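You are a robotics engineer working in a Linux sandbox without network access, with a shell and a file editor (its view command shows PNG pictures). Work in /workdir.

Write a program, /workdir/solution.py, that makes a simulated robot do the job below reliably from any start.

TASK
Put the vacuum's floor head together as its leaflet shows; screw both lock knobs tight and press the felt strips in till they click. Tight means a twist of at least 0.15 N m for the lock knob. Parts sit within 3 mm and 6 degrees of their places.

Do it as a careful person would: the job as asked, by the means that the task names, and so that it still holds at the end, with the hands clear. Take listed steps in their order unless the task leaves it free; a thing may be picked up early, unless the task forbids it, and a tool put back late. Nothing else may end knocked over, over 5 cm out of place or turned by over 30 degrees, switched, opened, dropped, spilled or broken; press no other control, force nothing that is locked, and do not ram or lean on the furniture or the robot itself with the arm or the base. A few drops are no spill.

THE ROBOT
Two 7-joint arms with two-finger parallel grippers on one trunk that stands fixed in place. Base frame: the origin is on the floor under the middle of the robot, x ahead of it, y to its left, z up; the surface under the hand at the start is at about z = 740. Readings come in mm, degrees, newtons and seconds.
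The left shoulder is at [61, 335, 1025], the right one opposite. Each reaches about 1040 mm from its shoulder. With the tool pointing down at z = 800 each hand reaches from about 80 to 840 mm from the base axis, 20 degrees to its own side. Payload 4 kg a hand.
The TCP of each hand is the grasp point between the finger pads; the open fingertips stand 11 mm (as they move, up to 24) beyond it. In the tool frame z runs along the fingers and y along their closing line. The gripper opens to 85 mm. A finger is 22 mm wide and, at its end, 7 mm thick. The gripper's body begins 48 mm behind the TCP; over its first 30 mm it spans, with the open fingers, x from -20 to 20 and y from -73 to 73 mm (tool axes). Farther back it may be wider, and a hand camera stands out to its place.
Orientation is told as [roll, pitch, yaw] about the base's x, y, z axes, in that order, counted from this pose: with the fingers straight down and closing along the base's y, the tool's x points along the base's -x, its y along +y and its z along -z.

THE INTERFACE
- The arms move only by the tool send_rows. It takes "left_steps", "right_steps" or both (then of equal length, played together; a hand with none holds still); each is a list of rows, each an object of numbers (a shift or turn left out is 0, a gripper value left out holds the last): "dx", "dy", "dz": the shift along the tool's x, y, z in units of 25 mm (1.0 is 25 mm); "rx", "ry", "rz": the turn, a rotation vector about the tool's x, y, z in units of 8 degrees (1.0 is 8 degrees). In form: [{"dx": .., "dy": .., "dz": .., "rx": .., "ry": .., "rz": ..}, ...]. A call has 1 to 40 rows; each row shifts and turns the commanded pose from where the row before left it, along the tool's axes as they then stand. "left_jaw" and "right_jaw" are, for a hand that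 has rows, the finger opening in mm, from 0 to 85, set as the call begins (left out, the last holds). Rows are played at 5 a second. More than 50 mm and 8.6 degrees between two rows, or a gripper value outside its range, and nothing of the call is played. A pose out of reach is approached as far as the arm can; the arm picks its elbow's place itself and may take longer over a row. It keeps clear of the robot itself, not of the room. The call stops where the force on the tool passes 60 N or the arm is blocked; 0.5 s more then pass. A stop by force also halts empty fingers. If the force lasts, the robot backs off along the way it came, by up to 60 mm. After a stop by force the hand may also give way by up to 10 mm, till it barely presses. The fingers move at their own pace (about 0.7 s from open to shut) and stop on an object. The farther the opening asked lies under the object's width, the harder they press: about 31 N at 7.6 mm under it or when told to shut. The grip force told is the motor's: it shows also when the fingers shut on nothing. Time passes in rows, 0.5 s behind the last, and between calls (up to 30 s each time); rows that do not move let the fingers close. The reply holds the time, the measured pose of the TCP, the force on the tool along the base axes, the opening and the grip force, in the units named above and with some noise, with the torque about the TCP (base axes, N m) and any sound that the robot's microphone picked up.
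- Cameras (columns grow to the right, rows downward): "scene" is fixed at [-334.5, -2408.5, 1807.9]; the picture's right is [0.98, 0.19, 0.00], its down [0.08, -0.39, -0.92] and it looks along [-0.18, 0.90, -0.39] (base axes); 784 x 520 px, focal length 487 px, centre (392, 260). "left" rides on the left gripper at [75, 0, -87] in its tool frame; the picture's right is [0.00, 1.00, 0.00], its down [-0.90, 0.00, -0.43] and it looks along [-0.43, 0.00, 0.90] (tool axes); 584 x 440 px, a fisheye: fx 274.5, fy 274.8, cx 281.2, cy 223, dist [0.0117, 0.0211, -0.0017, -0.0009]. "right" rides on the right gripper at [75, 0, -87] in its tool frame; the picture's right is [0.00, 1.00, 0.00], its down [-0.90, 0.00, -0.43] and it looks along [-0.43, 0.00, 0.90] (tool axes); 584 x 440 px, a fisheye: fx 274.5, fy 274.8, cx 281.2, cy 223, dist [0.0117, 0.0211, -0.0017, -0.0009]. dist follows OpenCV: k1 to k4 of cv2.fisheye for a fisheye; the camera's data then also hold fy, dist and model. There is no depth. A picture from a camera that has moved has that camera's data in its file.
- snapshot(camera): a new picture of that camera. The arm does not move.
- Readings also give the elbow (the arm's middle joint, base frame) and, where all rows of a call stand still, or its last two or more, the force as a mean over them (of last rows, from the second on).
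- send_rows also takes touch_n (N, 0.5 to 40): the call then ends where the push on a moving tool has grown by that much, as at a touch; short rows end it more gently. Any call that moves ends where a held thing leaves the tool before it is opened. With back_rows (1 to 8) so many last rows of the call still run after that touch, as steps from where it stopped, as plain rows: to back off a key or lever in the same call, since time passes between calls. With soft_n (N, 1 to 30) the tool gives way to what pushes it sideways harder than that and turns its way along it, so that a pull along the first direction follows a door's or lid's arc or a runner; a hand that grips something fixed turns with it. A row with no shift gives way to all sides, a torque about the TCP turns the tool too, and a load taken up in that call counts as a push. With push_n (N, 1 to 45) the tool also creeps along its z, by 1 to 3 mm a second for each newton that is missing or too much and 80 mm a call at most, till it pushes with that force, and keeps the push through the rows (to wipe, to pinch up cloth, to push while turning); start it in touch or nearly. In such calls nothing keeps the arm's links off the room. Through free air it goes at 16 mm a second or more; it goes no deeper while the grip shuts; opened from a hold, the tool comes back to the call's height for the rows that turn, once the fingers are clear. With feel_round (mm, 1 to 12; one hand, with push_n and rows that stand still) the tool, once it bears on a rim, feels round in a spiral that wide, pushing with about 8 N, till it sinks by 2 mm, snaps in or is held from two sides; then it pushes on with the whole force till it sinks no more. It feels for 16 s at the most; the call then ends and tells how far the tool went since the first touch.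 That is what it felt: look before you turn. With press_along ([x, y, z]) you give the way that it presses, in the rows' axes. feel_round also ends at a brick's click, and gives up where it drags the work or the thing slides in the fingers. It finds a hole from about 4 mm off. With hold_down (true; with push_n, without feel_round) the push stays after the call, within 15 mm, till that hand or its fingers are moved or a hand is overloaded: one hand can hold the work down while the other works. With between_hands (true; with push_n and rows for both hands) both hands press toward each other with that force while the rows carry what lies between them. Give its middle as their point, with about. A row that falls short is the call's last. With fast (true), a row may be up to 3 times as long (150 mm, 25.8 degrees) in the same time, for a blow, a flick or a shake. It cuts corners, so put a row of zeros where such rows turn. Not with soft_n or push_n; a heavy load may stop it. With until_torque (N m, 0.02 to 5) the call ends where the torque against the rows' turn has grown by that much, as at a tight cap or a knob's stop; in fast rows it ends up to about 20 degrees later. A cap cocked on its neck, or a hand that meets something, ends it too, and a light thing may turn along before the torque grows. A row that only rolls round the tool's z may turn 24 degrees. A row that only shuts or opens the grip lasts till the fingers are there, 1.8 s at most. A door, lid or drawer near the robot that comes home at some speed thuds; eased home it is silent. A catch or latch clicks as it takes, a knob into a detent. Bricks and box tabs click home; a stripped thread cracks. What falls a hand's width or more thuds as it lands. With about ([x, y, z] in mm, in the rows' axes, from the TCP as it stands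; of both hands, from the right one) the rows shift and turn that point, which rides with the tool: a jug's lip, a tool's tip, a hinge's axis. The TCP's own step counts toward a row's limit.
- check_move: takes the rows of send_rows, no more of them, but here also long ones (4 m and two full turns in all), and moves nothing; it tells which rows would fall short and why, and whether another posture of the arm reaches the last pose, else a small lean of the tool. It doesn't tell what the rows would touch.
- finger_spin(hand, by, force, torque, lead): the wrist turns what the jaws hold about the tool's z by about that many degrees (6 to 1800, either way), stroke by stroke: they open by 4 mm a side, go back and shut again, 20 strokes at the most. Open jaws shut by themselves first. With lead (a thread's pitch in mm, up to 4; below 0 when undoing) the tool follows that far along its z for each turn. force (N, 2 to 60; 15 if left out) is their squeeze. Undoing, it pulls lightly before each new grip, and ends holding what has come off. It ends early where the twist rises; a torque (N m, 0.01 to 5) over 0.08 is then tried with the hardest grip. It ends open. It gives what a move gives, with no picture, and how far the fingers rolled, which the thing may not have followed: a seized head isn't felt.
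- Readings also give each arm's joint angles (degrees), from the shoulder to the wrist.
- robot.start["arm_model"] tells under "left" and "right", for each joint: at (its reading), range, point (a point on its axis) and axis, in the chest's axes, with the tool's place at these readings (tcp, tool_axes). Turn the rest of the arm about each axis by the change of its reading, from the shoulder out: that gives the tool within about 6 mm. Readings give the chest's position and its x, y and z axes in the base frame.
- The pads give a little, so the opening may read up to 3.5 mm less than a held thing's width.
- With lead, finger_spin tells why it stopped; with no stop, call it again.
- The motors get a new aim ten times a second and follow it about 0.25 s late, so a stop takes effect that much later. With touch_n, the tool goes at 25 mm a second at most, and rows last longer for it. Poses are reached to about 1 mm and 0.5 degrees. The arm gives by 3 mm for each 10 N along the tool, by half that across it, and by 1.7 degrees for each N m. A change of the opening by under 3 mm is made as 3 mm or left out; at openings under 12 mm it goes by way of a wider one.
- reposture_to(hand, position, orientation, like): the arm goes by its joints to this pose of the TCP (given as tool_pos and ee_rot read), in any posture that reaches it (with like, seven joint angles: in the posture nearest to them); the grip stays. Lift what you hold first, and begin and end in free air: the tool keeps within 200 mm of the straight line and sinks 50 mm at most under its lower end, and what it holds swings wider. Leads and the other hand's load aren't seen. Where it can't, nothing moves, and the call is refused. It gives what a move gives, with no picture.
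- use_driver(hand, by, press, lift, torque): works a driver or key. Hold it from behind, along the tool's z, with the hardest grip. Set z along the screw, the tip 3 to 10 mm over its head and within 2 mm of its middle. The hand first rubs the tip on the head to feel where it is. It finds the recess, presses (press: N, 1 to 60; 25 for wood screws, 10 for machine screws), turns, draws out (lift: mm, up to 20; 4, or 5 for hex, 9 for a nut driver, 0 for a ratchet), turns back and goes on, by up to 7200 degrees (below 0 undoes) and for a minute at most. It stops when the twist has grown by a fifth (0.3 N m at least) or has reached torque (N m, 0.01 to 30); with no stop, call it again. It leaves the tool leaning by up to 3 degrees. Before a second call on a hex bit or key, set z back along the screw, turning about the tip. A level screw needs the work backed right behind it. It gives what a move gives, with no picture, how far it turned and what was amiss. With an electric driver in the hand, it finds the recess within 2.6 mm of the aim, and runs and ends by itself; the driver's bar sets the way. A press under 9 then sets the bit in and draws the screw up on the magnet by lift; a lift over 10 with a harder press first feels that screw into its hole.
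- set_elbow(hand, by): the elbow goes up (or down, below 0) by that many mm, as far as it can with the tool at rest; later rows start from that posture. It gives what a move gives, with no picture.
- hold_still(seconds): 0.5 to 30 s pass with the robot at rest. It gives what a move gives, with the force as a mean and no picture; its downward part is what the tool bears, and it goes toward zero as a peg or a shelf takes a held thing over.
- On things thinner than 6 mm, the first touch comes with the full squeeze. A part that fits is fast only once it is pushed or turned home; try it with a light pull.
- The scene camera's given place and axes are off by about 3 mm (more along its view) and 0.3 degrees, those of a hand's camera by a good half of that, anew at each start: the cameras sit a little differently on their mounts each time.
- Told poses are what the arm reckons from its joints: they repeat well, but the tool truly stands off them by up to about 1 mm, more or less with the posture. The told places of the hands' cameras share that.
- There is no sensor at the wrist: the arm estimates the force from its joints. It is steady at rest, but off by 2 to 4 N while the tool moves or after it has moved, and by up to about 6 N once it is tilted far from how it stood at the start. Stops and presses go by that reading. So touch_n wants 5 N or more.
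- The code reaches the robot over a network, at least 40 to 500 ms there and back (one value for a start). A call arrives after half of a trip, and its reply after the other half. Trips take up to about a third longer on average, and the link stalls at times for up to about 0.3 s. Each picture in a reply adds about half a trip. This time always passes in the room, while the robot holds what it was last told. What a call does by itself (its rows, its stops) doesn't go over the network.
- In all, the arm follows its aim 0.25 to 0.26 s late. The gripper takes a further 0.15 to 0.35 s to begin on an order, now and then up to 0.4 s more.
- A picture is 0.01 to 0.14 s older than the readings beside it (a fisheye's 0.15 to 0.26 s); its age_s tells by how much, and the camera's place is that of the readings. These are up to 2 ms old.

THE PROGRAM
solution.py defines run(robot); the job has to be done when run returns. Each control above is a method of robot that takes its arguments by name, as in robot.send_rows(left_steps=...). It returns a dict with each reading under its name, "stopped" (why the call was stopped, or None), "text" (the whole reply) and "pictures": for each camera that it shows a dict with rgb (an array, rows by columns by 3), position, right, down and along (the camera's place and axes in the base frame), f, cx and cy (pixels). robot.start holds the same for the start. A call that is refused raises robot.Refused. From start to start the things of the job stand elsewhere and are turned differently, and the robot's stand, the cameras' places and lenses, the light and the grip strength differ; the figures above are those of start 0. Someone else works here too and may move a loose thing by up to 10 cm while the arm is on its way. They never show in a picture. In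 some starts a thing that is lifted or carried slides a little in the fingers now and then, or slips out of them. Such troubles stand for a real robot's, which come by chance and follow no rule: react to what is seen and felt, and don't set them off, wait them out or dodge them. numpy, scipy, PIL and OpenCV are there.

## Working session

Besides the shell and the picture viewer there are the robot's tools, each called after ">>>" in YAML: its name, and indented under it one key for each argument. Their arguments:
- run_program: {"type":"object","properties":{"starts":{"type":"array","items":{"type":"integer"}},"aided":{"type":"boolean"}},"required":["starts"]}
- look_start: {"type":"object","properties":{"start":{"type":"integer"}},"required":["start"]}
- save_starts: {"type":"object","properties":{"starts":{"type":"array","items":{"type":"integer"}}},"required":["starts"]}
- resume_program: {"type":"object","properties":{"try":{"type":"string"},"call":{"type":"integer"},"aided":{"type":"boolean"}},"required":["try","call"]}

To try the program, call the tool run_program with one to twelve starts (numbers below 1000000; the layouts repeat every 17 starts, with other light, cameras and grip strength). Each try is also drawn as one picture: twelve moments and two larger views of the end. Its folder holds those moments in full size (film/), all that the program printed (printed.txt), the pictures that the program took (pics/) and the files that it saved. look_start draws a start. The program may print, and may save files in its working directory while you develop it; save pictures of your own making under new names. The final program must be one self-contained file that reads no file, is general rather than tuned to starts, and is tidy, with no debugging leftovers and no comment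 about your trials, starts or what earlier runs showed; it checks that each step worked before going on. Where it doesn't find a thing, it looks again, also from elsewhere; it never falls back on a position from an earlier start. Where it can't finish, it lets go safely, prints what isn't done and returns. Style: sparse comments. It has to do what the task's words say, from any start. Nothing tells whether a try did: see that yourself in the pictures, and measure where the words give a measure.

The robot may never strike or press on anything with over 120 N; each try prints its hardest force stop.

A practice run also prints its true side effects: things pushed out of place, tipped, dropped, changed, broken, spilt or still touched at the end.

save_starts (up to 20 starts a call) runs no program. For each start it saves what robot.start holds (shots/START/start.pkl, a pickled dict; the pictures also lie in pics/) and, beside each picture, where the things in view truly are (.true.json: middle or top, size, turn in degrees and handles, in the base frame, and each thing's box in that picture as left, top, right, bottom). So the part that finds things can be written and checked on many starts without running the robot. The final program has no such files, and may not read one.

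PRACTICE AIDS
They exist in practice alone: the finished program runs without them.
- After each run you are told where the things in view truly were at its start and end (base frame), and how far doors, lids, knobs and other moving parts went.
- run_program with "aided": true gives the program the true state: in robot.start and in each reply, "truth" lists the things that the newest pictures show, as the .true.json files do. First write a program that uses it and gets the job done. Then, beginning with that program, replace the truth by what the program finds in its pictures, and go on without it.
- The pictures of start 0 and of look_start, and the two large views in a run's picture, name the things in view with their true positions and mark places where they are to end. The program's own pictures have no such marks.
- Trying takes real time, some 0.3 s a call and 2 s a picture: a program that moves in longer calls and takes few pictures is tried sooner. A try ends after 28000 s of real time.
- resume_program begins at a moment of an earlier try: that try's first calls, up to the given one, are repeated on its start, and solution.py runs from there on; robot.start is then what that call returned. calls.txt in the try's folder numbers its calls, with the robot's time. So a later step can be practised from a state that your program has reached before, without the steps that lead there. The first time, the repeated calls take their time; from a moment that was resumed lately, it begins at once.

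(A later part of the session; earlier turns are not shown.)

View /workdir/pics/m_a.png

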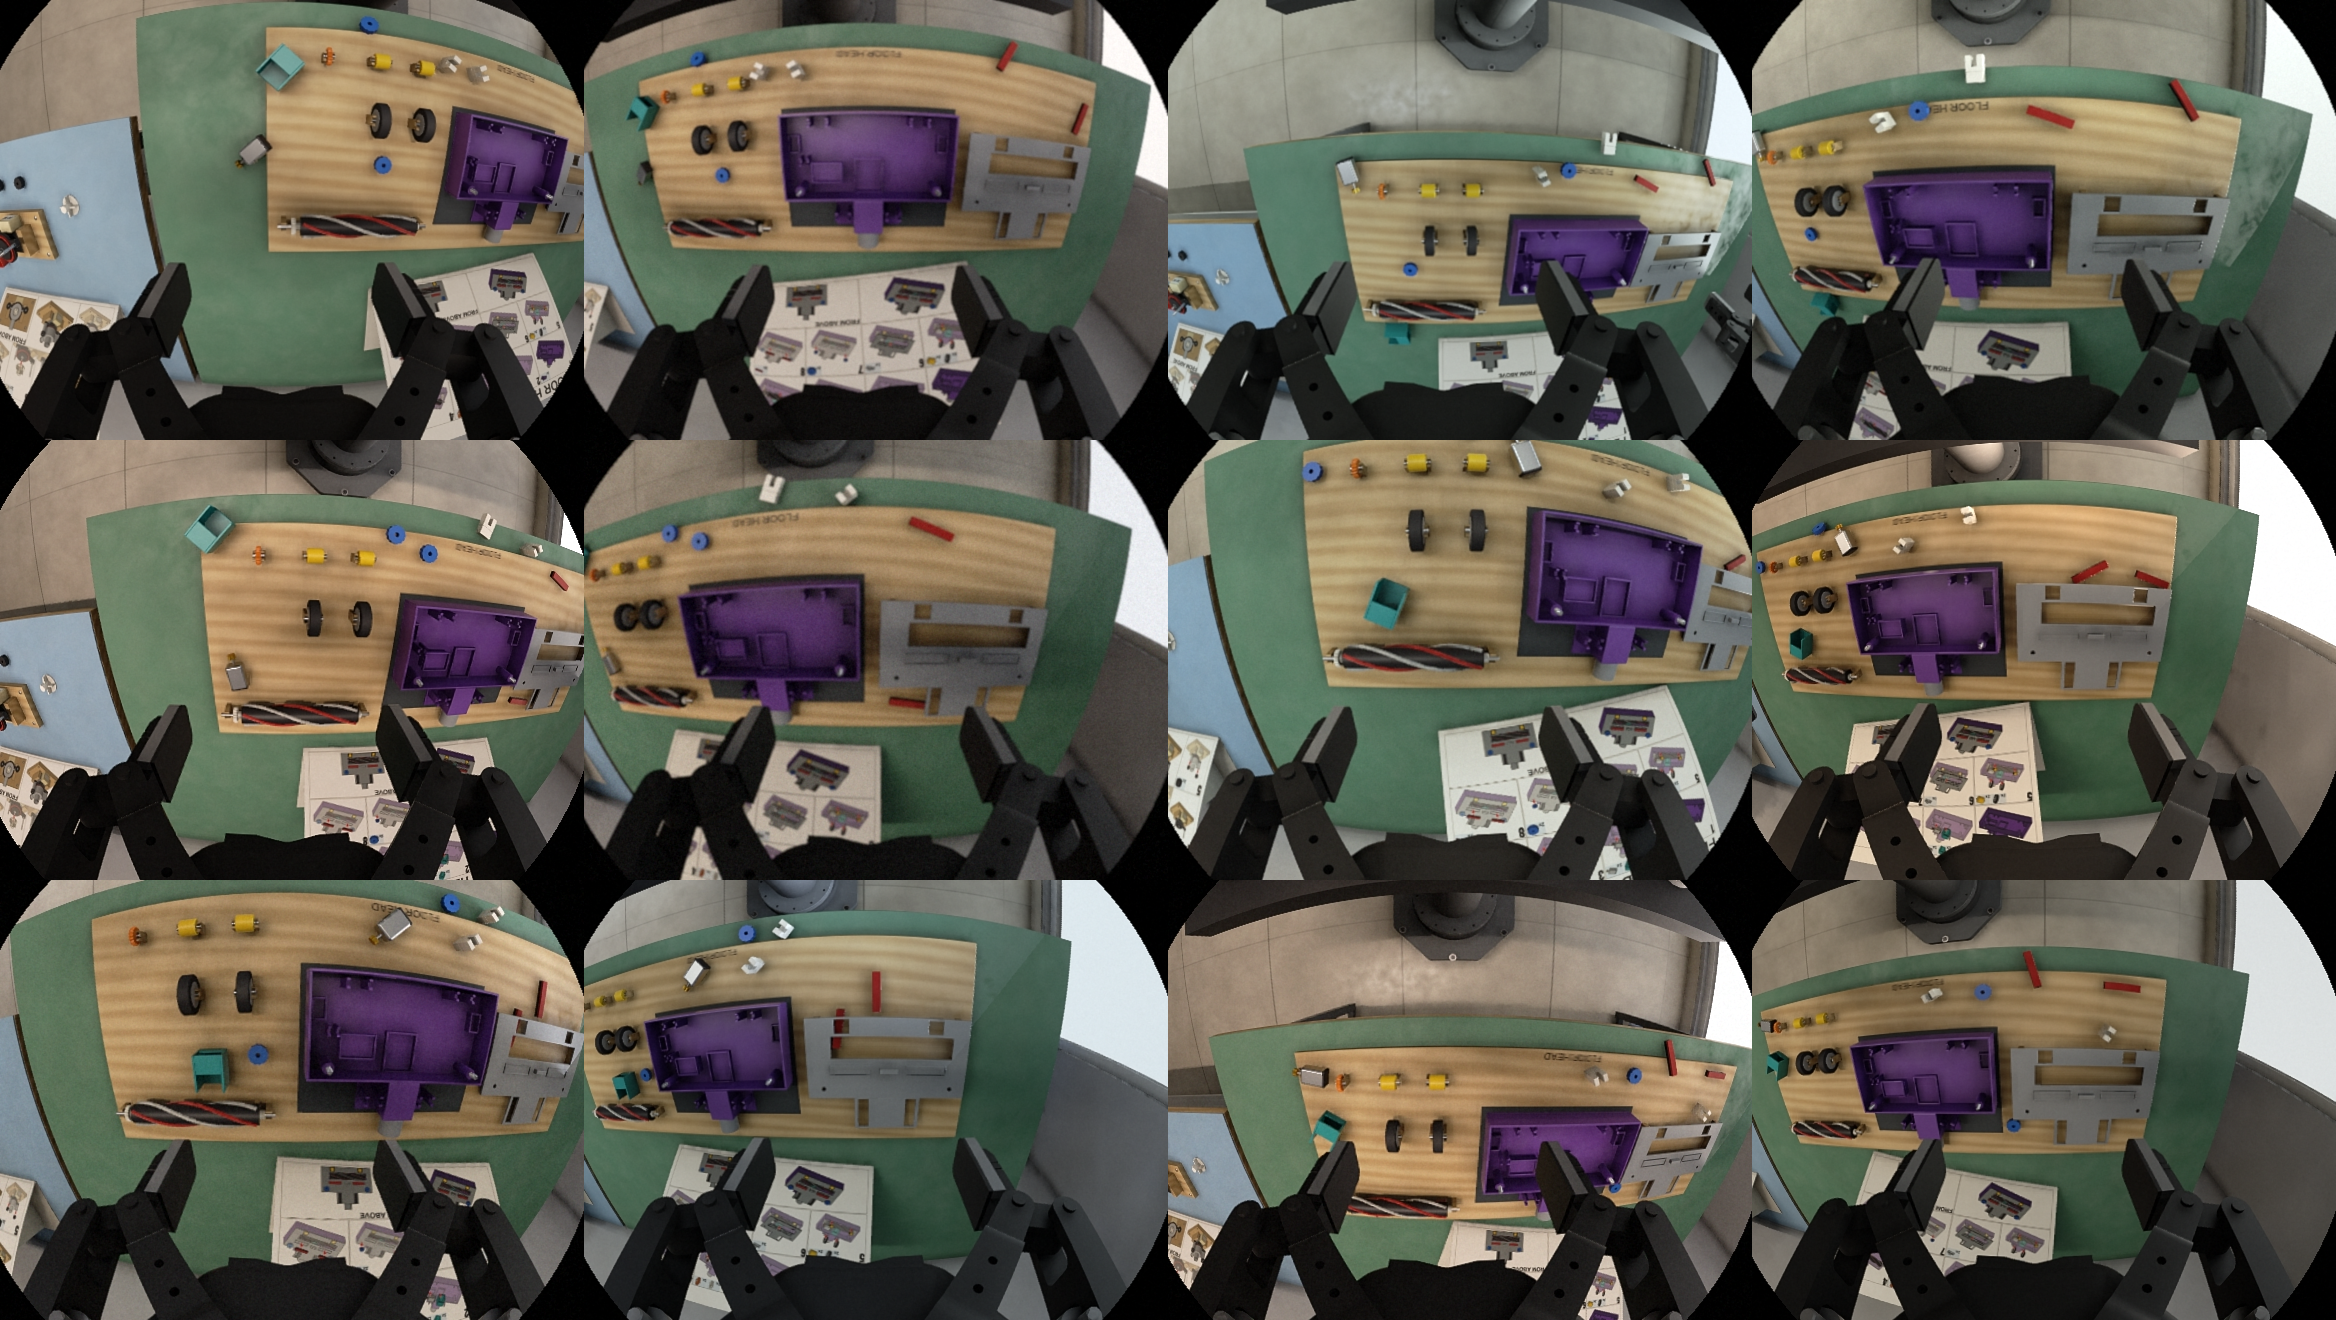

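```bash
cd /workdir; sed -n 120,300p starts.txt | grep -E "START|bearing|motor|felt|knob|throat" | sed 's/\.0//g' | cut -c1-100
```

```text
START 7 [427.7, 168.8, 1062.9] [0, -0.1, 0] [473.6, -266.5, 1072.6] [0, 0, 0] [0.1, -0.1, 1024.9]
    bearing block     [412, -94, 766] [12, 22, 35] 81 0 [749, 784] 
    bearing block     [432, 351, 766] [12, 22, 35] 164 0 [749, 784] 
    brush motor       [521, -330, 759] [55, 26, 20] -80 0 [749, 769] 
    felt strip        [424, 182, 754] [60, 12, 10] -42 0 [749, 758] 
    felt strip        [443, 445, 754] [60, 12, 10] 54 0 [749, 758] 
    lock knob         [488, 358, 755] [26, 26, 12] -5 0 [749, 761] 
    lock knob         [579, -226, 755] [26, 26, 12] 89 0 [749, 761] 
    suction throat    [578, -319, 766] [38, 48, 35] -2 0 [749, 784] 
START 8 [489.4, 350.5, 1013.5] [0, -0.1, 0] [530.4, -117.9, 1000.2] [0, -0.1, 0] [-0.1, 0.1, 1024.9]
    bearing block     [255, 439, 751] [12, 22, 35] 83 90 [740, 762] 
    bearing block     [343, 172, 766] [12, 22, 35] -154 0 [749, 784] 
    brush motor       [303, -369, 754] [55, 26, 20] -62 17 [736, 772] 
    felt strip        [301, 324, 754] [60, 12, 10] 21 0 [749, 758] 
    felt strip        [314, 271, 754] [60, 12, 10] -179 0 [749, 758] 
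    lock knob         [330, -14, 755] [26, 26, 12] 91 0 [749, 761] 
    lock knob         [423, -342, 755] [26, 26, 12] 85 0 [749, 761] 
    suction throat    [495, -218, 766] [38, 48, 35] 33 0 [749, 784] 
START 9 [525.7, 139.8, 1000.7] [0, -0.1, 0.1] [445.4, -311.3, 1074.5] [0, 0, 0] [0.2, 0.1, 1024.9]
    bearing block     [449, -165, 766] [12, 22, 35] 178 0 [749, 784] 
    bearing block     [635, -192, 766] [12, 22, 35] 54 0 [749, 784] 
    brush motor       [652, -339, 759] [55, 26, 20] -145 0 [749, 769] 
    felt strip        [444, 181, 754] [60, 12, 10] -24 0 [749, 758] 
    felt strip        [464, 361, 754] [60, 12, 10] -179 0 [749, 758] 
    lock knob         [430, -256, 748] [26, 26, 12] -157 23 [736, 760] 
    lock knob         [538, -299, 755] [26, 26, 12] 107 0 [749, 761] 
    suction throat    [645, -145, 766] [38, 48, 35] -90 0 [749, 784] 
START 10 [509.6, 188, 1044.7] [0, 0, 0] [486, -243.1, 1029.2] [0, 0, 0] [0.1, 0.2, 1024.8]
    bearing block     [390, 60, 766] [12, 22, 35] 78 0 [749, 784] 
    bearing block     [593, -55, 766] [12, 22, 35] 160 0 [749, 784] 
    brush motor       [601, -295, 759] [55, 26, 20] 18 0 [749, 769] 
    felt strip        [388, 353, 754] [60, 12, 10] -25 18 [740, 767] 
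    felt strip        [499, 453, 754] [60, 12, 10] 95 0 [749, 758] 
    lock knob         [399, -28, 755] [26, 26, 12] -51 0 [749, 761] 
    lock knob         [660, 301, 755] [26, 26, 12] -158 0 [749, 761] 
    suction throat    [604, -215, 766] [38, 48, 35] -104 0 [749, 784] 
START 11 [423.4, 179.1, 1096.1] [0, 0, 0] [463.7, -284.1, 1034.2] [0.1, -0.1, 0] [-0, 0.2, 1024.8]
    bearing block     [452, -71, 766] [12, 22, 35] 110 0 [749, 784] 
    bearing block     [508, 377, 766] [12, 22, 35] 128 0 [749, 784] 
    brush motor       [504, -409, 756] [55, 26, 20] -43 25 [735, 777] 
    felt strip        [496, 124, 754] [60, 12, 10] 57 0 [749, 758] 
    felt strip        [534, 252, 754] [60, 12, 10] 51 0 [749, 758] 
    lock knob         [420, -325, 746] [26, 26, 12] 26 0 [740, 752] 
    lock knob         [455, 18, 755] [26, 26, 12] -117 0 [749, 761] 
    suction throat    [616, -350, 766] [38, 48, 35] -111 0 [749, 784] 
START 12 [455.4, 63.1, 1105.6] [0, 0, 0] [500.8, -364.1, 1053.5] [-0.1, -0.1, 0.1] [0.1, -0, 1024.9]
    bearing block     [329, -127, 757] [12, 22, 35] 17 0 [740, 775] 
    bearing block     [397, -144, 766] [12, 22, 35] 110 0 [749, 784] 
    brush motor       [488, -366, 759] [55, 26, 20] -55 0 [749, 769] 
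    felt strip        [370, 374, 754] [60, 12, 10] 50 0 [749, 758] 
    felt strip        [393, 92, 754] [60, 12, 10] -98 0 [749, 758] 
    lock knob         [412, 281, 755] [26, 26, 12] -28 0 [749, 761] 
    lock knob         [427, 184, 755] [26, 26, 12] 36 0 [749, 761] 
    suction throat    [549, -297, 766] [38, 48, 35] -7 0 [749, 784] 
START 13 [422.9, 182.5, 1076.4] [0, 0, 0.2] [482.1, -250.2, 1036] [0.1, 0, 0] [0.1, 0.2, 1024.9]
    bearing block     [342, -117, 766] [12, 22, 35] -27 0 [749, 784] 
    bearing block     [413, 195, 766] [12, 22, 35] -16 0 [749, 784] 
    brush motor       [442, -355, 759] [55, 26, 20] -71 0 [749, 769] 
    felt strip        [393, 384, 754] [60, 12, 10] 113 0 [749, 758] 
    felt strip        [500, 377, 754] [60, 12, 10] -88 0 [749, 758] 
    lock knob         [321, 206, 746] [26, 26, 12] -140 0 [740, 752] 
    lock knob         [540, -290, 755] [26, 26, 12] 86 0 [749, 761] 
    suction throat    [686, -250, 764] [38, 48, 35] 113 15 [740, 789] 
START 14 [472.9, 268.6, 1080.8] [0, -0.1, 0.1] [452.9, -83.5, 1092.7] [0, -0.1, 0.1] [0, -0.2, 1024.
    bearing block     [352, 349, 766] [12, 22, 35] -13 0 [749, 784] 
    bearing block     [399, 111, 766] [12, 22, 35] -63 0 [749, 784] 
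    brush motor       [327, -303, 755] [55, 26, 20] 137 32 [739, 770] 
    felt strip        [420, 486, 754] [60, 12, 10] 68 0 [749, 758] 
    felt strip        [609, 311, 754] [60, 12, 10] -125 0 [749, 758] 
    lock knob         [333, -218, 752] [26, 26, 12] 23 50 [735, 768] 
    lock knob         [334, 270, 752] [26, 26, 12] -121 52 [734, 770] 
    suction throat    [532, -243, 766] [38, 48, 35] 145 0 [749, 784] 
START 15 [516.8, 386.4, 1044.2] [0, 0, 0] [532.2, -108.8, 1002.7] [0, 0, 0] [0.1, -0, 1024.9]
    bearing block     [373, -9, 766] [12, 22, 35] -72 0 [749, 784] 
    bearing block     [421, 376, 766] [12, 22, 35] 171 0 [749, 784] 
    brush motor       [360, -367, 754] [55, 26, 20] -16 29 [739, 769] 
    felt strip        [380, 430, 754] [60, 12, 10] 125 0 [749, 758] 
    felt strip        [427, 256, 754] [60, 12, 10] -57 0 [749, 758] 
    lock knob         [330, -119, 748] [26, 26, 12] 166 22 [737, 760] 
    lock knob         [332, 40, 751] [26, 26, 12] 16 43 [736, 766] 
    suction throat    [395, 153, 766] [38, 48, 35] -157 0 [749, 784] 
START 16 [516.8, 169.2, 1036.2] [0, 0, 0] [514.9, -358.2, 1009.2] [0, -0.1, 0] [0.2, -0.1, 1024.7]
    bearing block     [273, 28, 766] [12, 22, 35] 104 0 [749, 784] 
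    bearing block     [288, -96, 766] [12, 22, 35] 101 0 [749, 784] 
    brush motor       [344, -246, 759] [55, 26, 20] 10 0 [749, 769] 
    felt strip        [218, 181, 746] [60, 12, 10] -68 90 [740, 752] 
    felt strip        [333, 446, 754] [60, 12, 10] -60 0 [749, 758] 
    lock knob         [233, -349, 751] [26, 26, 12] 135 44 [734, 768] 
    lock knob         [243, -93, 755] [26, 26, 12] 1 0 [749, 761] 
    suction throat    [447, -221, 766] [38, 48, 35] 163 0 [749, 784] 
```

```bash
mkdir -p /workdir/dev && cd /workdir/dev && cat > lib0.py <<'EOF'
import numpy as np, cv2, pickle, time
from scipy.spatial.transform import Rotation as Rot
R0 = np.diag([-1.0, 1.0, -1.0])
CAMP = np.array([75.0, 0, -87.0])
def ori(yaw=0, pitch=0, roll=0):
    return Rot.from_euler('xyz', [roll, pitch, yaw], degrees=True).as_matrix() @ R0
class Bot:
    def __init__(s, robot):
        s.r = robot; s.last = robot.start; s.n = 0; s.shots = []
    def pose(s, h):
        e = s.last[h + '_ee_rot']
        return np.array(s.last[h + '_tool_pos'], float), ori(e[2], e[1], e[0])
    def rows(s, h, p1, R1, step=45., turn=8., n=None):
        p0, Ra = s.pose(h)
        p1 = np.array(p1, float)
        rv = Rot.from_matrix(Ra.T @ R1).as_rotvec()
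        if n is None:
            n = max(1, int(np.ceil(max(np.linalg.norm(p1 - p0) / step, np.degrees(np.linalg.norm(rv)) / turn))))
        out = []
        for i in range(n):
            Ri = Ra @ Rot.from_rotvec(rv * i / n).as_matrix()
            d = Ri.T @ (p1 - p0) / n / 25
            w = np.degrees(rv) / n / 8
            out.append(dict(dx=d[0], dy=d[1], dz=d[2], rx=w[0], ry=w[1], rz=w[2]))
        return [{k: float(v) for k, v in r.items()} for r in out]
    def send(s, h, rows, jaw=None, **kw):
        kw[h + '_steps'] = rows
        if jaw is not None: kw[h + '_jaw'] = float(jaw)
        s.last = {**s.last, **s.r.send_rows(**kw)}
        return s.last
    def move(s, h, p, R=None, jaw=None, step=45., turn=8., **kw):
        if R is None: R = s.pose(h)[1]
        rows = s.rows(h, p, R, step, turn)
        for i in range(0, len(rows), 40):
            r = s.send(h, rows[i:i + 40], jaw, **kw)
            if r['stopped']: break
        q, Q = s.pose(h)
        print('move', h, np.round(p, 1), '->', q, r[h + '_ee_rot'], 'F', r[h + '_ft_force'], 'gap', r[h + '_finger_gap'], r[h+'_finger_force'], r['stopped'], 't', r['t'])
        return r
    def snap(s, h, tag=''):
        r = s.r.snapshot(camera=h)
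        s.last = {**s.last, **r}
        pic = dict(r['pictures'][h]); pic['tag'] = tag; pic['truth'] = r.get('truth'); pic['hand'] = h
        if h != 'scene': pic['tool'] = s.pose(h); pic['gap'] = s.last[h + '_finger_gap']
        s.shots.append(pic)
        cv2.imwrite('s%03d_%s.png' % (s.n, tag), pic['rgb'][:, :, ::-1]); s.n += 1
        return pic
    def look(s, h, target, R, dist, tag='', jaw=None):
        al = R @ np.array([-0.43, 0, 0.903])
        p = np.array(target, float) - al * dist - R @ CAMP
        s.move(h, p, R, jaw=jaw)
        return s.snap(h, tag)
    def save(s):
        pickle.dump(s.shots, open('shots.pkl', 'wb'))
EOF
cat > e1.py <<'EOF'
def run(robot):
    b = Bot(robot)
    r = b.move('left', [450, 110, 1050], ori(0))
    print(r['text']); print(r.keys()); print(r['pictures'].keys())
    for pitch, p in ((-25, [560, 60, 1030]), (-25, [640, 60, 1000])):
        b.move('left', p, ori(0, pitch))
        b.snap('left', 'leaf')
    b.move('left', [490, 110, 950], ori(0))
    b.snap('left', 'shell')
    b.move('left', [490, 110, 900], ori(0, 25))
    b.snap('left', 'shell')
    print(b.last['text'])
    b.save()
EOF
cat lib0.py e1.py > ../solution.py
```

```text
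(no output)
```

>>> run_program:
  starts: [0]
  aided: true

```text
start 0: the program ran to its end; ended at 7 s after 9 calls; force stops 0; side effects: none; picture: runs/002_start0/film.png
truly, at the start (base frame, mm): bearing block middle [322.0, 8.0, 766.0], turned -64.0 degrees; front roller middle [332.0, -85.0, 769.0], turned -90.0 degrees; rear wheel middle [412.0, -85.0, 776.0], turned -90.0 degrees; bearing block middle [319.0, -46.0, 766.0], turned 61.0 degrees; front roller middle [332.0, -150.0, 769.0], turned -90.0 degrees; rear wheel middle [412.0, -150.0, 776.0], turned -90.0 degrees; brush motor middle [464.0, -321.0, 754.0], turned -49.0 degrees; idler gear middle [332.0, -220.0, 769.0], turned -90.0 degrees; brush roll middle [567.0, -168.0, 773.0], turned -90.0 degrees; suction throat middle [349.0, -281.0, 766.0], turned 47.0 degrees; sole plate middle [501.0, 388.0, 769.0], turned -90.0 degrees; lock knob middle [476.0, -133.0, 755.0], turned 81.0 degrees; felt strip middle [283.0, 323.0, 752.0], turned -33.0 degrees; lock knob middle [280.0, -162.0, 748.0], turned 38.0 degrees; felt strip middle [362.0, 484.0, 754.0], turned -18.0 degrees; floor head shell middle [490.0, 110.0, 778.0], turned -90.0 degrees
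truly, at the end (base frame, mm): bearing block middle [322.0, 8.0, 766.0], turned -64.0 degrees; front roller middle [332.0, -85.0, 769.0], turned -90.0 degrees; rear wheel middle [412.0, -85.0, 776.0], turned -90.0 degrees; bearing block middle [319.0, -46.0, 766.0], turned 61.0 degrees; front roller middle [332.0, -150.0, 769.0], turned -90.0 degrees; rear wheel middle [412.0, -150.0, 776.0], turned -90.0 degrees; brush motor middle [464.0, -321.0, 754.0], turned -49.0 degrees; idler gear middle [332.0, -220.0, 769.0], turned -90.0 degrees; brush roll middle [567.0, -168.0, 773.0], turned -90.0 degrees; suction throat middle [349.0, -281.0, 766.0], turned 47.0 degrees; sole plate middle [501.0, 388.0, 769.0], turned -90.0 degrees; lock knob middle [476.0, -133.0, 755.0], turned 81.0 degrees; felt strip middle [283.0, 323.0, 752.0], turned -33.0 degrees; lock knob middle [280.0, -162.0, 748.0], turned 38.0 degrees; felt strip middle [362.0, 484.0, 754.0], turned -18.0 degrees; floor head shell middle [490.0, 110.0, 778.0], turned -90.0 degrees
move left [ 450  110 1050] -> [ 450.   109.8 1050.2] [0.0, 0.0, 0.1] F [-1.0, 1.2, -1.4] gap 85.2 0.1 None t 1.3
t: 1.3
left_tool_pos: [450.0, 109.8, 1050.2]
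left_ee_rot: [0.0, 0.0, 0.1]
left_ft_force: [-1.0, 1.2, -1.4]
left_ft_torque: [-0.1, -0.17, -0.19]
left_finger_gap: 85.2
left_finger_force: 0.1
left_joint angles: [12.3, 21.4, -25.1, 81.3, 9.1, 79.2, 142.3]
left_elbow: [208.8, 304.0, 1416.9]
right_tool_pos: [465.9, -280.3, 1043.4]
right_ee_rot: [0.0, -0.1, 0.0]
right_ft_force: [0.1, 0.2, 0.3]
right_ft_torque: [-0.04, 0.01, 0.03]
right_finger_gap: 85.2
right_finger_force: 0.1
right_joint angles: [-40.6, 36.4, -82.7, 88.7, 36.2, 86.6, 137.3]
right_elbow: [239.2, -498.0, 1366.9]
left joints allow a turn about the tool's z of: [80.0, -340.0]
chest position: [0.0, 0.1, 1024.7]
chest axes: [[1.0, 0.0, 0.0], [0.0, 1.0, 0.0], [0.0, 0.0, 1.0]]
dict_keys(['stopped', 'text', 't', 'left_tool_pos', 'left_ee_rot', 'left_ft_force', 'left_ft_torque', 'left_finger_gap', 'left_finger_force', 'left_joint angles', 'left_elbow', 'right_tool_pos', 'right_ee_rot', 'right_ft_force', 'right_ft_torque', 'right_finger_gap', 'right_finger_force', 'right_joint angles', 'right_elbow', 'chest position', 'chest axes', 'truth', 'pictures', 'arm_model', "left joints allow a turn about the tool's z of"])
dict_keys([])
move left [ 560   60 1030] -> [ 559.4   59.7 1029.1] [0.2, -24.7, -0.1] F [1.1, -0.6, 0.2] gap 85.2 0.0 None t 2.7
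move left [ 640   60 1000] -> [ 641.7   59.4 1000.8] [-0.1, -25.0, -0.2] F [-0.7, 1.2, -0.4] gap 85.2 0.0 None t 3.9
move left [490 110 950] -> [488.9 110.3 949.2] [0.0, -0.6, -0.1] F [-0.2, 1.6, 0.6] gap 85.2 0.0 None t 5.6
move left [490 110 900] -> [490.3 108.9 900.9] [-0.1, 25.3, 0.0] F [0.4, 1.5, 0.2] gap 85.2 0.1 None t 7.2
taken
```

```bash
cd /workdir; ls -R runs/002_start0; cat runs/002_start0/calls.txt
```

```text
runs/002_start0:
calls.txt
film
film.png
pics
printed.txt
s000_leaf.png
s001_leaf.png
s002_shell.png
s003_shell.png
shots.pkl
solution.py

runs/002_start0/film:
00_0s.png
01_0s.png
02_0s.png
03_6s.png
04_6s.png
05_6s.png
06_6s.png
07_6s.png
08_6s.png
09_7s.png
10_7s.png
11_7s.png

runs/002_start0/pics:
000_left.json
000_left.png
000_right.json
000_right.png
000_scene.json
000_scene.png
003_left.json
003_left.png
005_left.json
005_left.png
008_left.json
008_left.png
010_left.json
010_left.png
1 1.3 s send_rows
2 2.7 s send_rows
3 2.8 s snapshot
4 3.9 s send_rows
5 4.0 s snapshot
6 5.6 s send_rows
7 5.7 s snapshot
8 7.2 s send_rows
9 7.3 s snapshot
```

View /workdir/runs/002_start0/film.png

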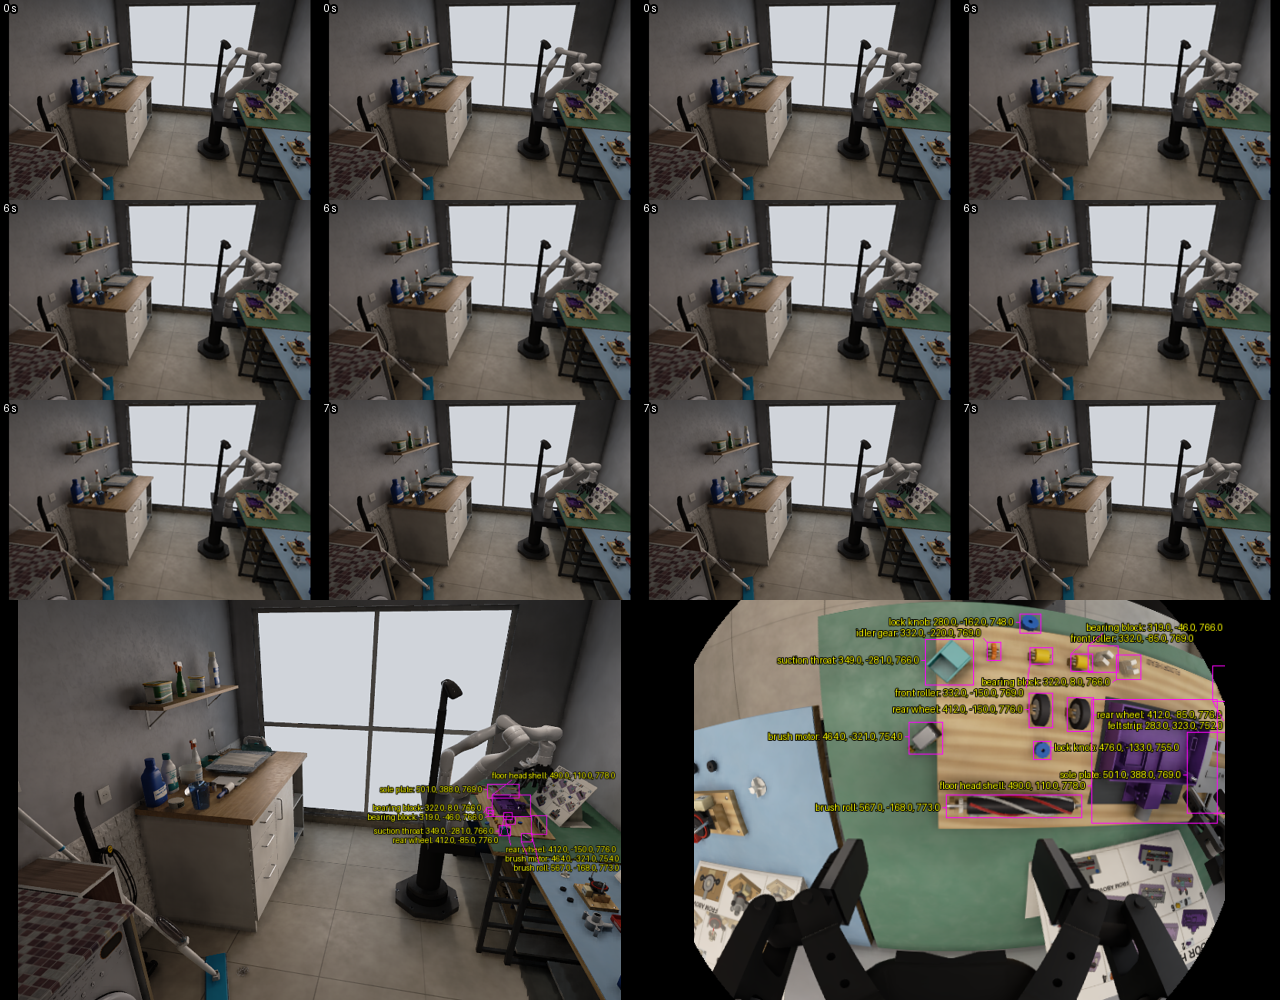

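```bash
cd /workdir; cat > dev/mont.py <<'EOF'
import sys, cv2, numpy as np
# usage: mont.py out cols scale rot files...
out, cols, sc, rot = sys.argv[1], int(sys.argv[2]), float(sys.argv[3]), int(sys.argv[4])
ims=[]
for f in sys.argv[5:]:
    im=cv2.imread(f)
    if rot: im=im[::-1,::-1].copy()
    im=cv2.resize(im,None,fx=sc,fy=sc,interpolation=cv2.INTER_CUBIC)
    cv2.putText(im,f.split('/')[-1][:-4],(4,14),0,0.5,(0,255,255),1)
    ims.append(im)
H=max(i.shape[0] for i in ims); W=max(i.shape[1] for i in ims)
rows=(len(ims)+cols-1)//cols
M=np.zeros((rows*H,cols*W,3),np.uint8)
for k,i in enumerate(ims): M[k//cols*H:k//cols*H+i.shape[0],k%cols*W:k%cols*W+i.shape[1]]=i
cv2.imwrite(out,M)
EOF
python3 dev/mont.py pics/m.png 2 1.4 1 runs/002_start0/s00*.png
```

```text
(no output)
```

View /workdir/pics/m.png

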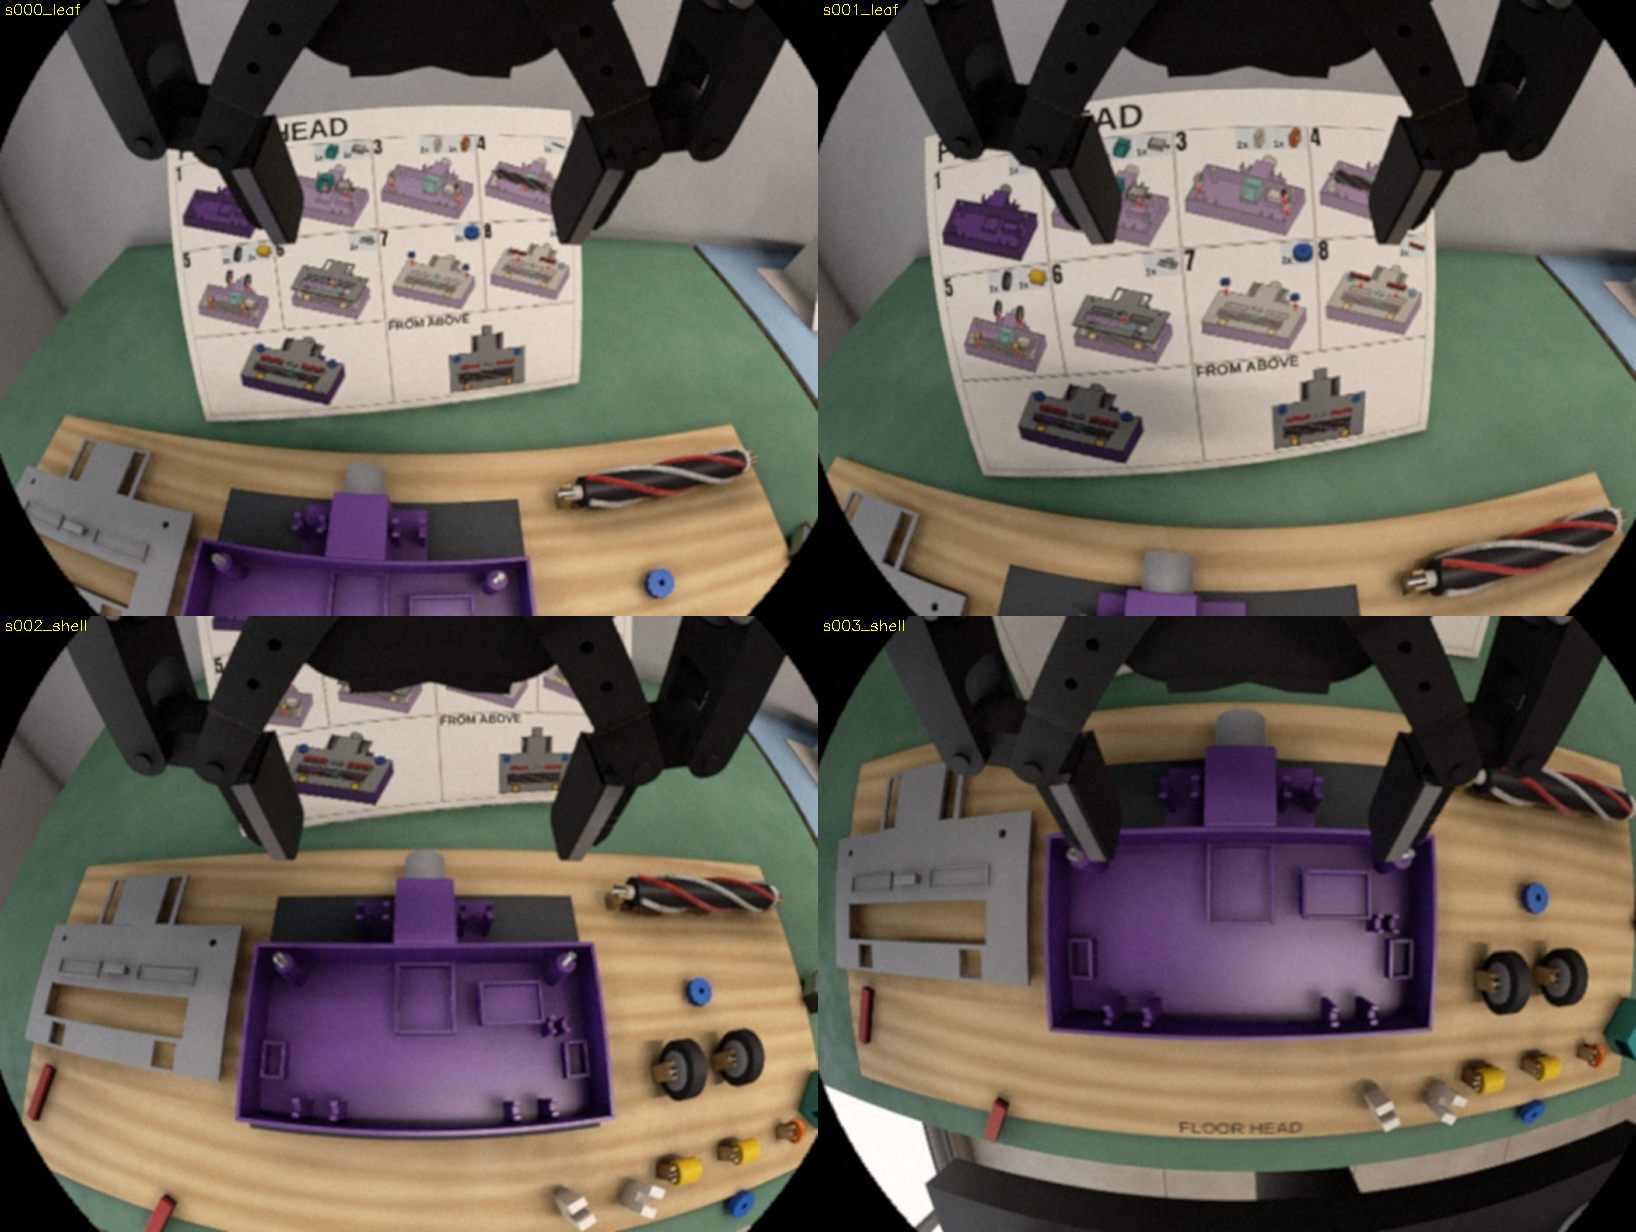

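```bash
cd /workdir/dev; cat > cam.py <<'EOF'
import numpy as np, cv2, pickle
def project(pic, P):
    P=np.asarray(P,float)
    d=P-pic['position']; x=d@pic['right']; y=d@pic['down']; z=d@pic['along']
    r=np.hypot(x,y)+1e-9; th=np.arctan2(r,z); k=pic['dist']; t2=th*th
    td=th*(1+t2*(k[0]+t2*(k[1]+t2*(k[2]+t2*k[3]))))
    return np.stack([pic['cx']+pic['f']*td*x/r, pic['cy']+pic['fy']*td*y/r],-1)
def rays(pic, uv):
    uv=np.asarray(uv,float)
    a=(uv[...,0]-pic['cx'])/pic['f']; b=(uv[...,1]-pic['cy'])/pic['fy']
    td=np.hypot(a,b)+1e-12; th=td.copy(); k=pic['dist']
    for _ in range(8):
        t2=th*th; th=td/(1+t2*(k[0]+t2*(k[1]+t2*(k[2]+t2*k[3]))))
    s=np.sin(th)/td
    return (a*s)[...,None]*pic['right']+(b*s)[...,None]*pic['down']+np.cos(th)[...,None]*pic['along']
def onz(pic, uv, z):
    d=rays(pic,uv); t=(z-pic['position'][2])/d[...,2]
    return pic['position']+d*t[...,None]
def tri(obs):
    A=np.zeros((3,3)); b=np.zeros(3)
    for pic,uv in obs:
        d=rays(pic,uv); M=np.eye(3)-np.outer(d,d); A+=M; b+=M@pic['position']
    P=np.linalg.solve(A,b)
    return P,[float(np.linalg.norm(project(p,P)-uv).round(1)) for p,uv in obs]
def plane(pic, O, U, V, nu, nv, interp=cv2.INTER_CUBIC):
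    u,v=np.meshgrid(np.arange(nu),np.arange(nv))
    P=np.asarray(O)+u[...,None]*np.asarray(U)+v[...,None]*np.asarray(V)
    m=project(pic,P).astype(np.float32)
    return cv2.remap(pic['rgb'],m[...,0],m[...,1],interp)
def load(run): return pickle.load(open(f'/workdir/runs/{run}/shots.pkl','rb'))
EOF
python3 -c "
from cam import *
S=load('002_start0')
def c(x,y,ox=0,oy=0): return np.array([583-(x-ox)/1.4,439-(y-oy)/1.4])
for a,b in (((208,421),(985,476)),((580,382),(1427,428)),((388,318),(1196,365)),((378,228),(1183,245))):
    print(tri([(S[0],c(*a)),(S[1],c(*b,818))]))
"
```

```text
(array([651.18401688, 290.60485475, 749.95285655]), [0.3, 0.4])
(array([ 718.25063513, -125.71403749,  737.91170455]), [0.2, 0.2])
(array([717.90899898,  90.75777956, 841.0801413 ]), [0.2, 0.3])
(array([790.01723379, 102.91918608, 896.23239274]), [0.6, 0.7])
```

```bash
cd /workdir/dev; cat > e2.py <<'EOF'
def run(robot):
    b = Bot(robot)
    O = np.array([718, 91, 841.]); U = np.array([.16, -.987, 0]); V = np.array([.79, .13, .60]); V -= U * (U @ V); V /= np.linalg.norm(V)
    N = np.cross(U, V); N *= np.sign(N[2])
    R = np.stack([-V, np.cross(-N, -V), -N], 1)
    b.move('left', [400, 400, 1080], ori(0))
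    b.move('right', [600, -50, 1030], R)
    def at(u, v, tag):
        c = O + u * U + v * V
        b.move('right', c + N * 32 + V * 55, R)
        b.snap('right', tag)
    for k, u in enumerate((150, 50, -50, -150)): at(u, 135, 'p%d' % (4 - k))
    for k, u in enumerate((-150, -50, 50, 150)): at(u, 45, 'p%d' % (5 + k))
    at(100, -55, 'top'); at(-100, -55, 'fin')
    b.move('right', [490, 110, 950], ori(0))
    for x, y in ((470, 110), (470, 30), (470, 190), (540, 190), (540, 110), (540, 30), (600, 110)):
        b.move('right', [x, y, 840], ori(0)); b.snap('right', 'sh')
    b.move('right', [490, 110, 880], ori(0))
    for yaw in (90, -90):
        for x, y in ((470, 110), (470, 30), (470, 190), (560, 110)):
            b.look('right', [x, y, 770], ori(yaw), 175, 'shy')
    b.move('right', [490, 0, 900], ori(0))
    for tag, t, yaws in (('motor', [464, -321, 754], (-49, 41, -100)), ('throat', [349, -281, 766], (-43, 47, 110)), ('idler', [332, -220, 769], (0, 90)), ('roller', [332, -150, 769], (0, 90)), ('wheel', [412, -150, 776], (0, 90)), ('knob', [476, -133, 755], (0,)), ('rollR', [567, -270, 773], (0, 90)), ('rollL', [567, -66, 773], (0, -90)), ('block', [319, -46, 766], (61, -29))):
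        for yaw in yaws:
            b.look('right', t, ori(yaw), 165, tag)
    b.move('right', [450, -200, 1000], ori(0))
    for tag, t, yaws in (('plate', [500, 388, 769], (0, 90, -90)), ('felt', [362, 484, 754], (-18, 72))):
        for yaw in yaws:
            b.look('left', t, ori(yaw), 165, tag)
    b.save()
EOF
cat lib0.py e2.py > ../solution.py
```

```text
(no output)
```

>>> run_program:
  starts: [0]

```text
start 0: the program ran to its end; ended at 141 s after 104 calls; force stops 0; side effects: none; picture: runs/003_start0/film.png
truly, at the start (base frame, mm): bearing block middle [322.0, 8.0, 766.0], turned -64.0 degrees; front roller middle [332.0, -85.0, 769.0], turned -90.0 degrees; rear wheel middle [412.0, -85.0, 776.0], turned -90.0 degrees; bearing block middle [319.0, -46.0, 766.0], turned 61.0 degrees; front roller middle [332.0, -150.0, 769.0], turned -90.0 degrees; rear wheel middle [412.0, -150.0, 776.0], turned -90.0 degrees; brush motor middle [464.0, -321.0, 754.0], turned -49.0 degrees; idler gear middle [332.0, -220.0, 769.0], turned -90.0 degrees; brush roll middle [567.0, -168.0, 773.0], turned -90.0 degrees; suction throat middle [349.0, -281.0, 766.0], turned 47.0 degrees; sole plate middle [501.0, 388.0, 769.0], turned -90.0 degrees; lock knob middle [476.0, -133.0, 755.0], turned 81.0 degrees; felt strip middle [283.0, 323.0, 752.0], turned -33.0 degrees; lock knob middle [280.0, -162.0, 748.0], turned 38.0 degrees; felt strip middle [362.0, 484.0, 754.0], turned -18.0 degrees; floor head shell middle [490.0, 110.0, 778.0], turned -90.0 degrees
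truly, at the end (base frame, mm): bearing block middle [322.0, 8.0, 766.0], turned -64.0 degrees; front roller middle [332.0, -85.0, 769.0], turned -90.0 degrees; rear wheel middle [412.0, -85.0, 776.0], turned -90.0 degrees; bearing block middle [319.0, -46.0, 766.0], turned 61.0 degrees; front roller middle [332.0, -150.0, 769.0], turned -90.0 degrees; rear wheel middle [412.0, -150.0, 776.0], turned -90.0 degrees; brush motor middle [464.0, -321.0, 754.0], turned -49.0 degrees; idler gear middle [332.0, -220.0, 769.0], turned -90.0 degrees; brush roll middle [567.0, -168.0, 773.0], turned -90.0 degrees; suction throat middle [349.0, -281.0, 766.0], turned 47.0 degrees; sole plate middle [501.0, 388.0, 769.0], turned -90.0 degrees; lock knob middle [476.0, -133.0, 755.0], turned 81.0 degrees; felt strip middle [283.0, 323.0, 752.0], turned -33.0 degrees; lock knob middle [280.0, -162.0, 748.0], turned 38.0 degrees; felt strip middle [362.0, 484.0, 754.0], turned -18.0 degrees; floor head shell middle [490.0, 110.0, 778.0], turned -90.0 degrees
0.2] gap 85.2 0.1 None t 73.2
move right [ 351.8 -278.   828. ] -> [ 352.4 -278.1  828.3] [0.2, 0.1, 47.1] F [0.6, -1.5, 1.5] gap 85.2 0.1 None t 76.4
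move right [ 347.6 -277.2  828. ] -> [ 347.1 -276.4  828.6] [-0.1, 0.1, 100.9] F [1.5, -0.3, -0.3] gap 85.2 0.0 None t 78.9
move right [ 336. -220.  831.] -> [ 336.1 -219.8  831.2] [-0.2, -0.2, -0.1] F [0.5, -1.1, 1.1] gap 85.2 0.1 None t 82.3
move right [ 332. -216.  831.] -> [ 331.8 -215.7  830.9] [0.2, -0.4, 90.2] F [0.8, -0.3, 0.7] gap 85.2 0.0 None t 85.5
move right [ 336. -150.  831.] -> [ 336.1 -149.9  830.8] [-0.4, 0.0, -0.5] F [0.3, -2.1, 0.9] gap 85.2 0.1 None t 88.6
move right [ 332. -146.  831.] -> [ 332.2 -146.5  831.1] [0.1, -0.4, 90.3] F [-0.2, -0.1, 0.7] gap 85.2 0.1 None t 91.8
move right [ 416. -150.  838.] -> [ 416.2 -150.   837.8] [-0.3, 0.0, -0.1] F [0.5, -0.6, -0.3] gap 85.2 0.1 None t 95.0
move right [ 412. -146.  838.] -> [ 411.8 -145.4  837.8] [0.0, -0.3, 90.3] F [1.5, 0.4, -0.8] gap 85.2 0.0 None t 98.2
move right [ 480. -133.  817.] -> [ 479.7 -133.4  817.4] [-0.4, 0.2, -0.3] F [1.9, 0.5, 1.6] gap 85.2 0.1 None t 101.4
move right [ 571. -270.  835.] -> [ 572.1 -268.9  835.6] [0.1, -0.2, 0.2] F [-1.0, 0.4, 1.4] gap 85.2 0.2 None t 103.7
move right [ 567. -266.  835.] -> [ 568.  -268.7  834.7] [0.0, -0.4, 57.6] F [-0.1, 1.0, -0.3] gap 85.2 0.0 None t 107.3
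move right [571. -66. 835.] -> [572.2 -65.8 835.1] [-0.2, 0.2, -0.4] F [1.3, -1.3, 1.4] gap 85.2 0.0 None t 109.7
move right [567. -70. 835.] -> [566.  -70.8 834.8] [-0.1, -0.1, -89.7] F [-0.3, 0.0, 1.4] gap 85.2 0.1 None t 112.8
move right [321.  -42.5 828. ] -> [320.9 -42.1 826.2] [-0.2, -0.3, 61.1] F [0.7, 0.1, 1.7] gap 85.2 0.0 None t 117.4
move right [322.5 -48.  828. ] -> [323.  -47.9 828. ] [-0.1, -0.2, -29.3] F [1.2, 1.4, -0.3] gap 85.2 0.1 None t 120.6
move right [ 450 -200 1000] -> [ 450.8 -198.9  999. ] [0.3, 0.3, 0.1] F [2.5, 1.8, 0.8] gap 85.2 0.0 None t 123.3
move left [504. 388. 831.] -> [503.4 387.4 830.2] [0.0, 0.1, 0.0] F [0.0, 1.2, 1.5] gap 85.2 0.0 None t 125.5
move left [500. 392. 831.] -> [500.4 392.4 831.8] [-0.1, 0.1, 90.2] F [0.0, 0.3, -0.8] gap 85.2 0.1 None t 128.7
move left [500. 384. 831.] -> [500.  384.1 831.2] [0.0, -0.1, -90.1] F [0.5, 1.2, -2.2] gap 85.2 0.0 None t 134.0
move left [365.9 482.7 816. ] -> [365.8 483.2 817.4] [0.5, 0.0, -18.1] F [0.5, -0.4, -0.9] gap 85.2 0.0 None t 136.8
move left [363.3 487.9 816. ] -> [363.3 487.1 815.8] [0.0, 0.2, 71.8] F [0.0, 1.1, -2.1] gap 85.2 0.1 None t 140.7
```

```bash
cd /workdir/dev; ls ../runs/003_start0; python3 -c "
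from cam import *
S=load('003_start0')
O = np.array([718, 91, 841.]); U = np.array([.16, -.987, 0]); V = np.array([.79, .13, .60]); V -= U * (U @ V); V /= np.linalg.norm(V)
uv=[(150,135),(50,135),(-50,135),(-150,135),(-150,45),(-50,45),(50,45),(150,45),(100,-55),(-100,-55)]
ims={}
for p,(u,v) in zip(S,uv):
    s=0.16; W=130
    ims[p['tag']]=plane(p,O+(u-W/2)*U+(v+55)*V,U*s,-V*s,int(W/s),int(110/s))[:,:,::-1]
cv2.imwrite('../pics/l1.png',np.vstack([np.hstack([ims['p1'],ims['p2']]),np.hstack([ims['p3'],ims['p4']])]))
cv2.imwrite('../pics/l2.png',np.vstack([np.hstack([ims['p5'],ims['p6']]),np.hstack([ims['p7'],ims['p8']])]))
cv2.imwrite('../pics/l3.png',np.hstack([ims['fin'],ims['top']]))
"
```

```text
calls.txt
film
film.png
pics
printed.txt
s000_p4.png
s001_p3.png
s002_p2.png
s003_p1.png
s004_p5.png
s005_p6.png
s006_p7.png
s007_p8.png
s008_top.png
s009_fin.png
s010_sh.png
s011_sh.png
s012_sh.png
s013_sh.png
s014_sh.png
s015_sh.png
s016_sh.png
s017_shy.png
s018_shy.png
s019_shy.png
s020_shy.png
s021_shy.png
s022_shy.png
s023_shy.png
s024_shy.png
s025_motor.png
s026_motor.png
s027_motor.png
s028_throat.png
s029_throat.png
s030_throat.png
s031_idler.png
s032_idler.png
s033_roller.png
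s034_roller.png
s035_wheel.png
s036_wheel.png
s037_knob.png
s038_rollR.png
s039_rollR.png
s040_rollL.png
s041_rollL.png
s042_block.png
s043_block.png
s044_plate.png
s045_plate.png
s046_plate.png
s047_felt.png
s048_felt.png
shots.pkl
solution.py
```

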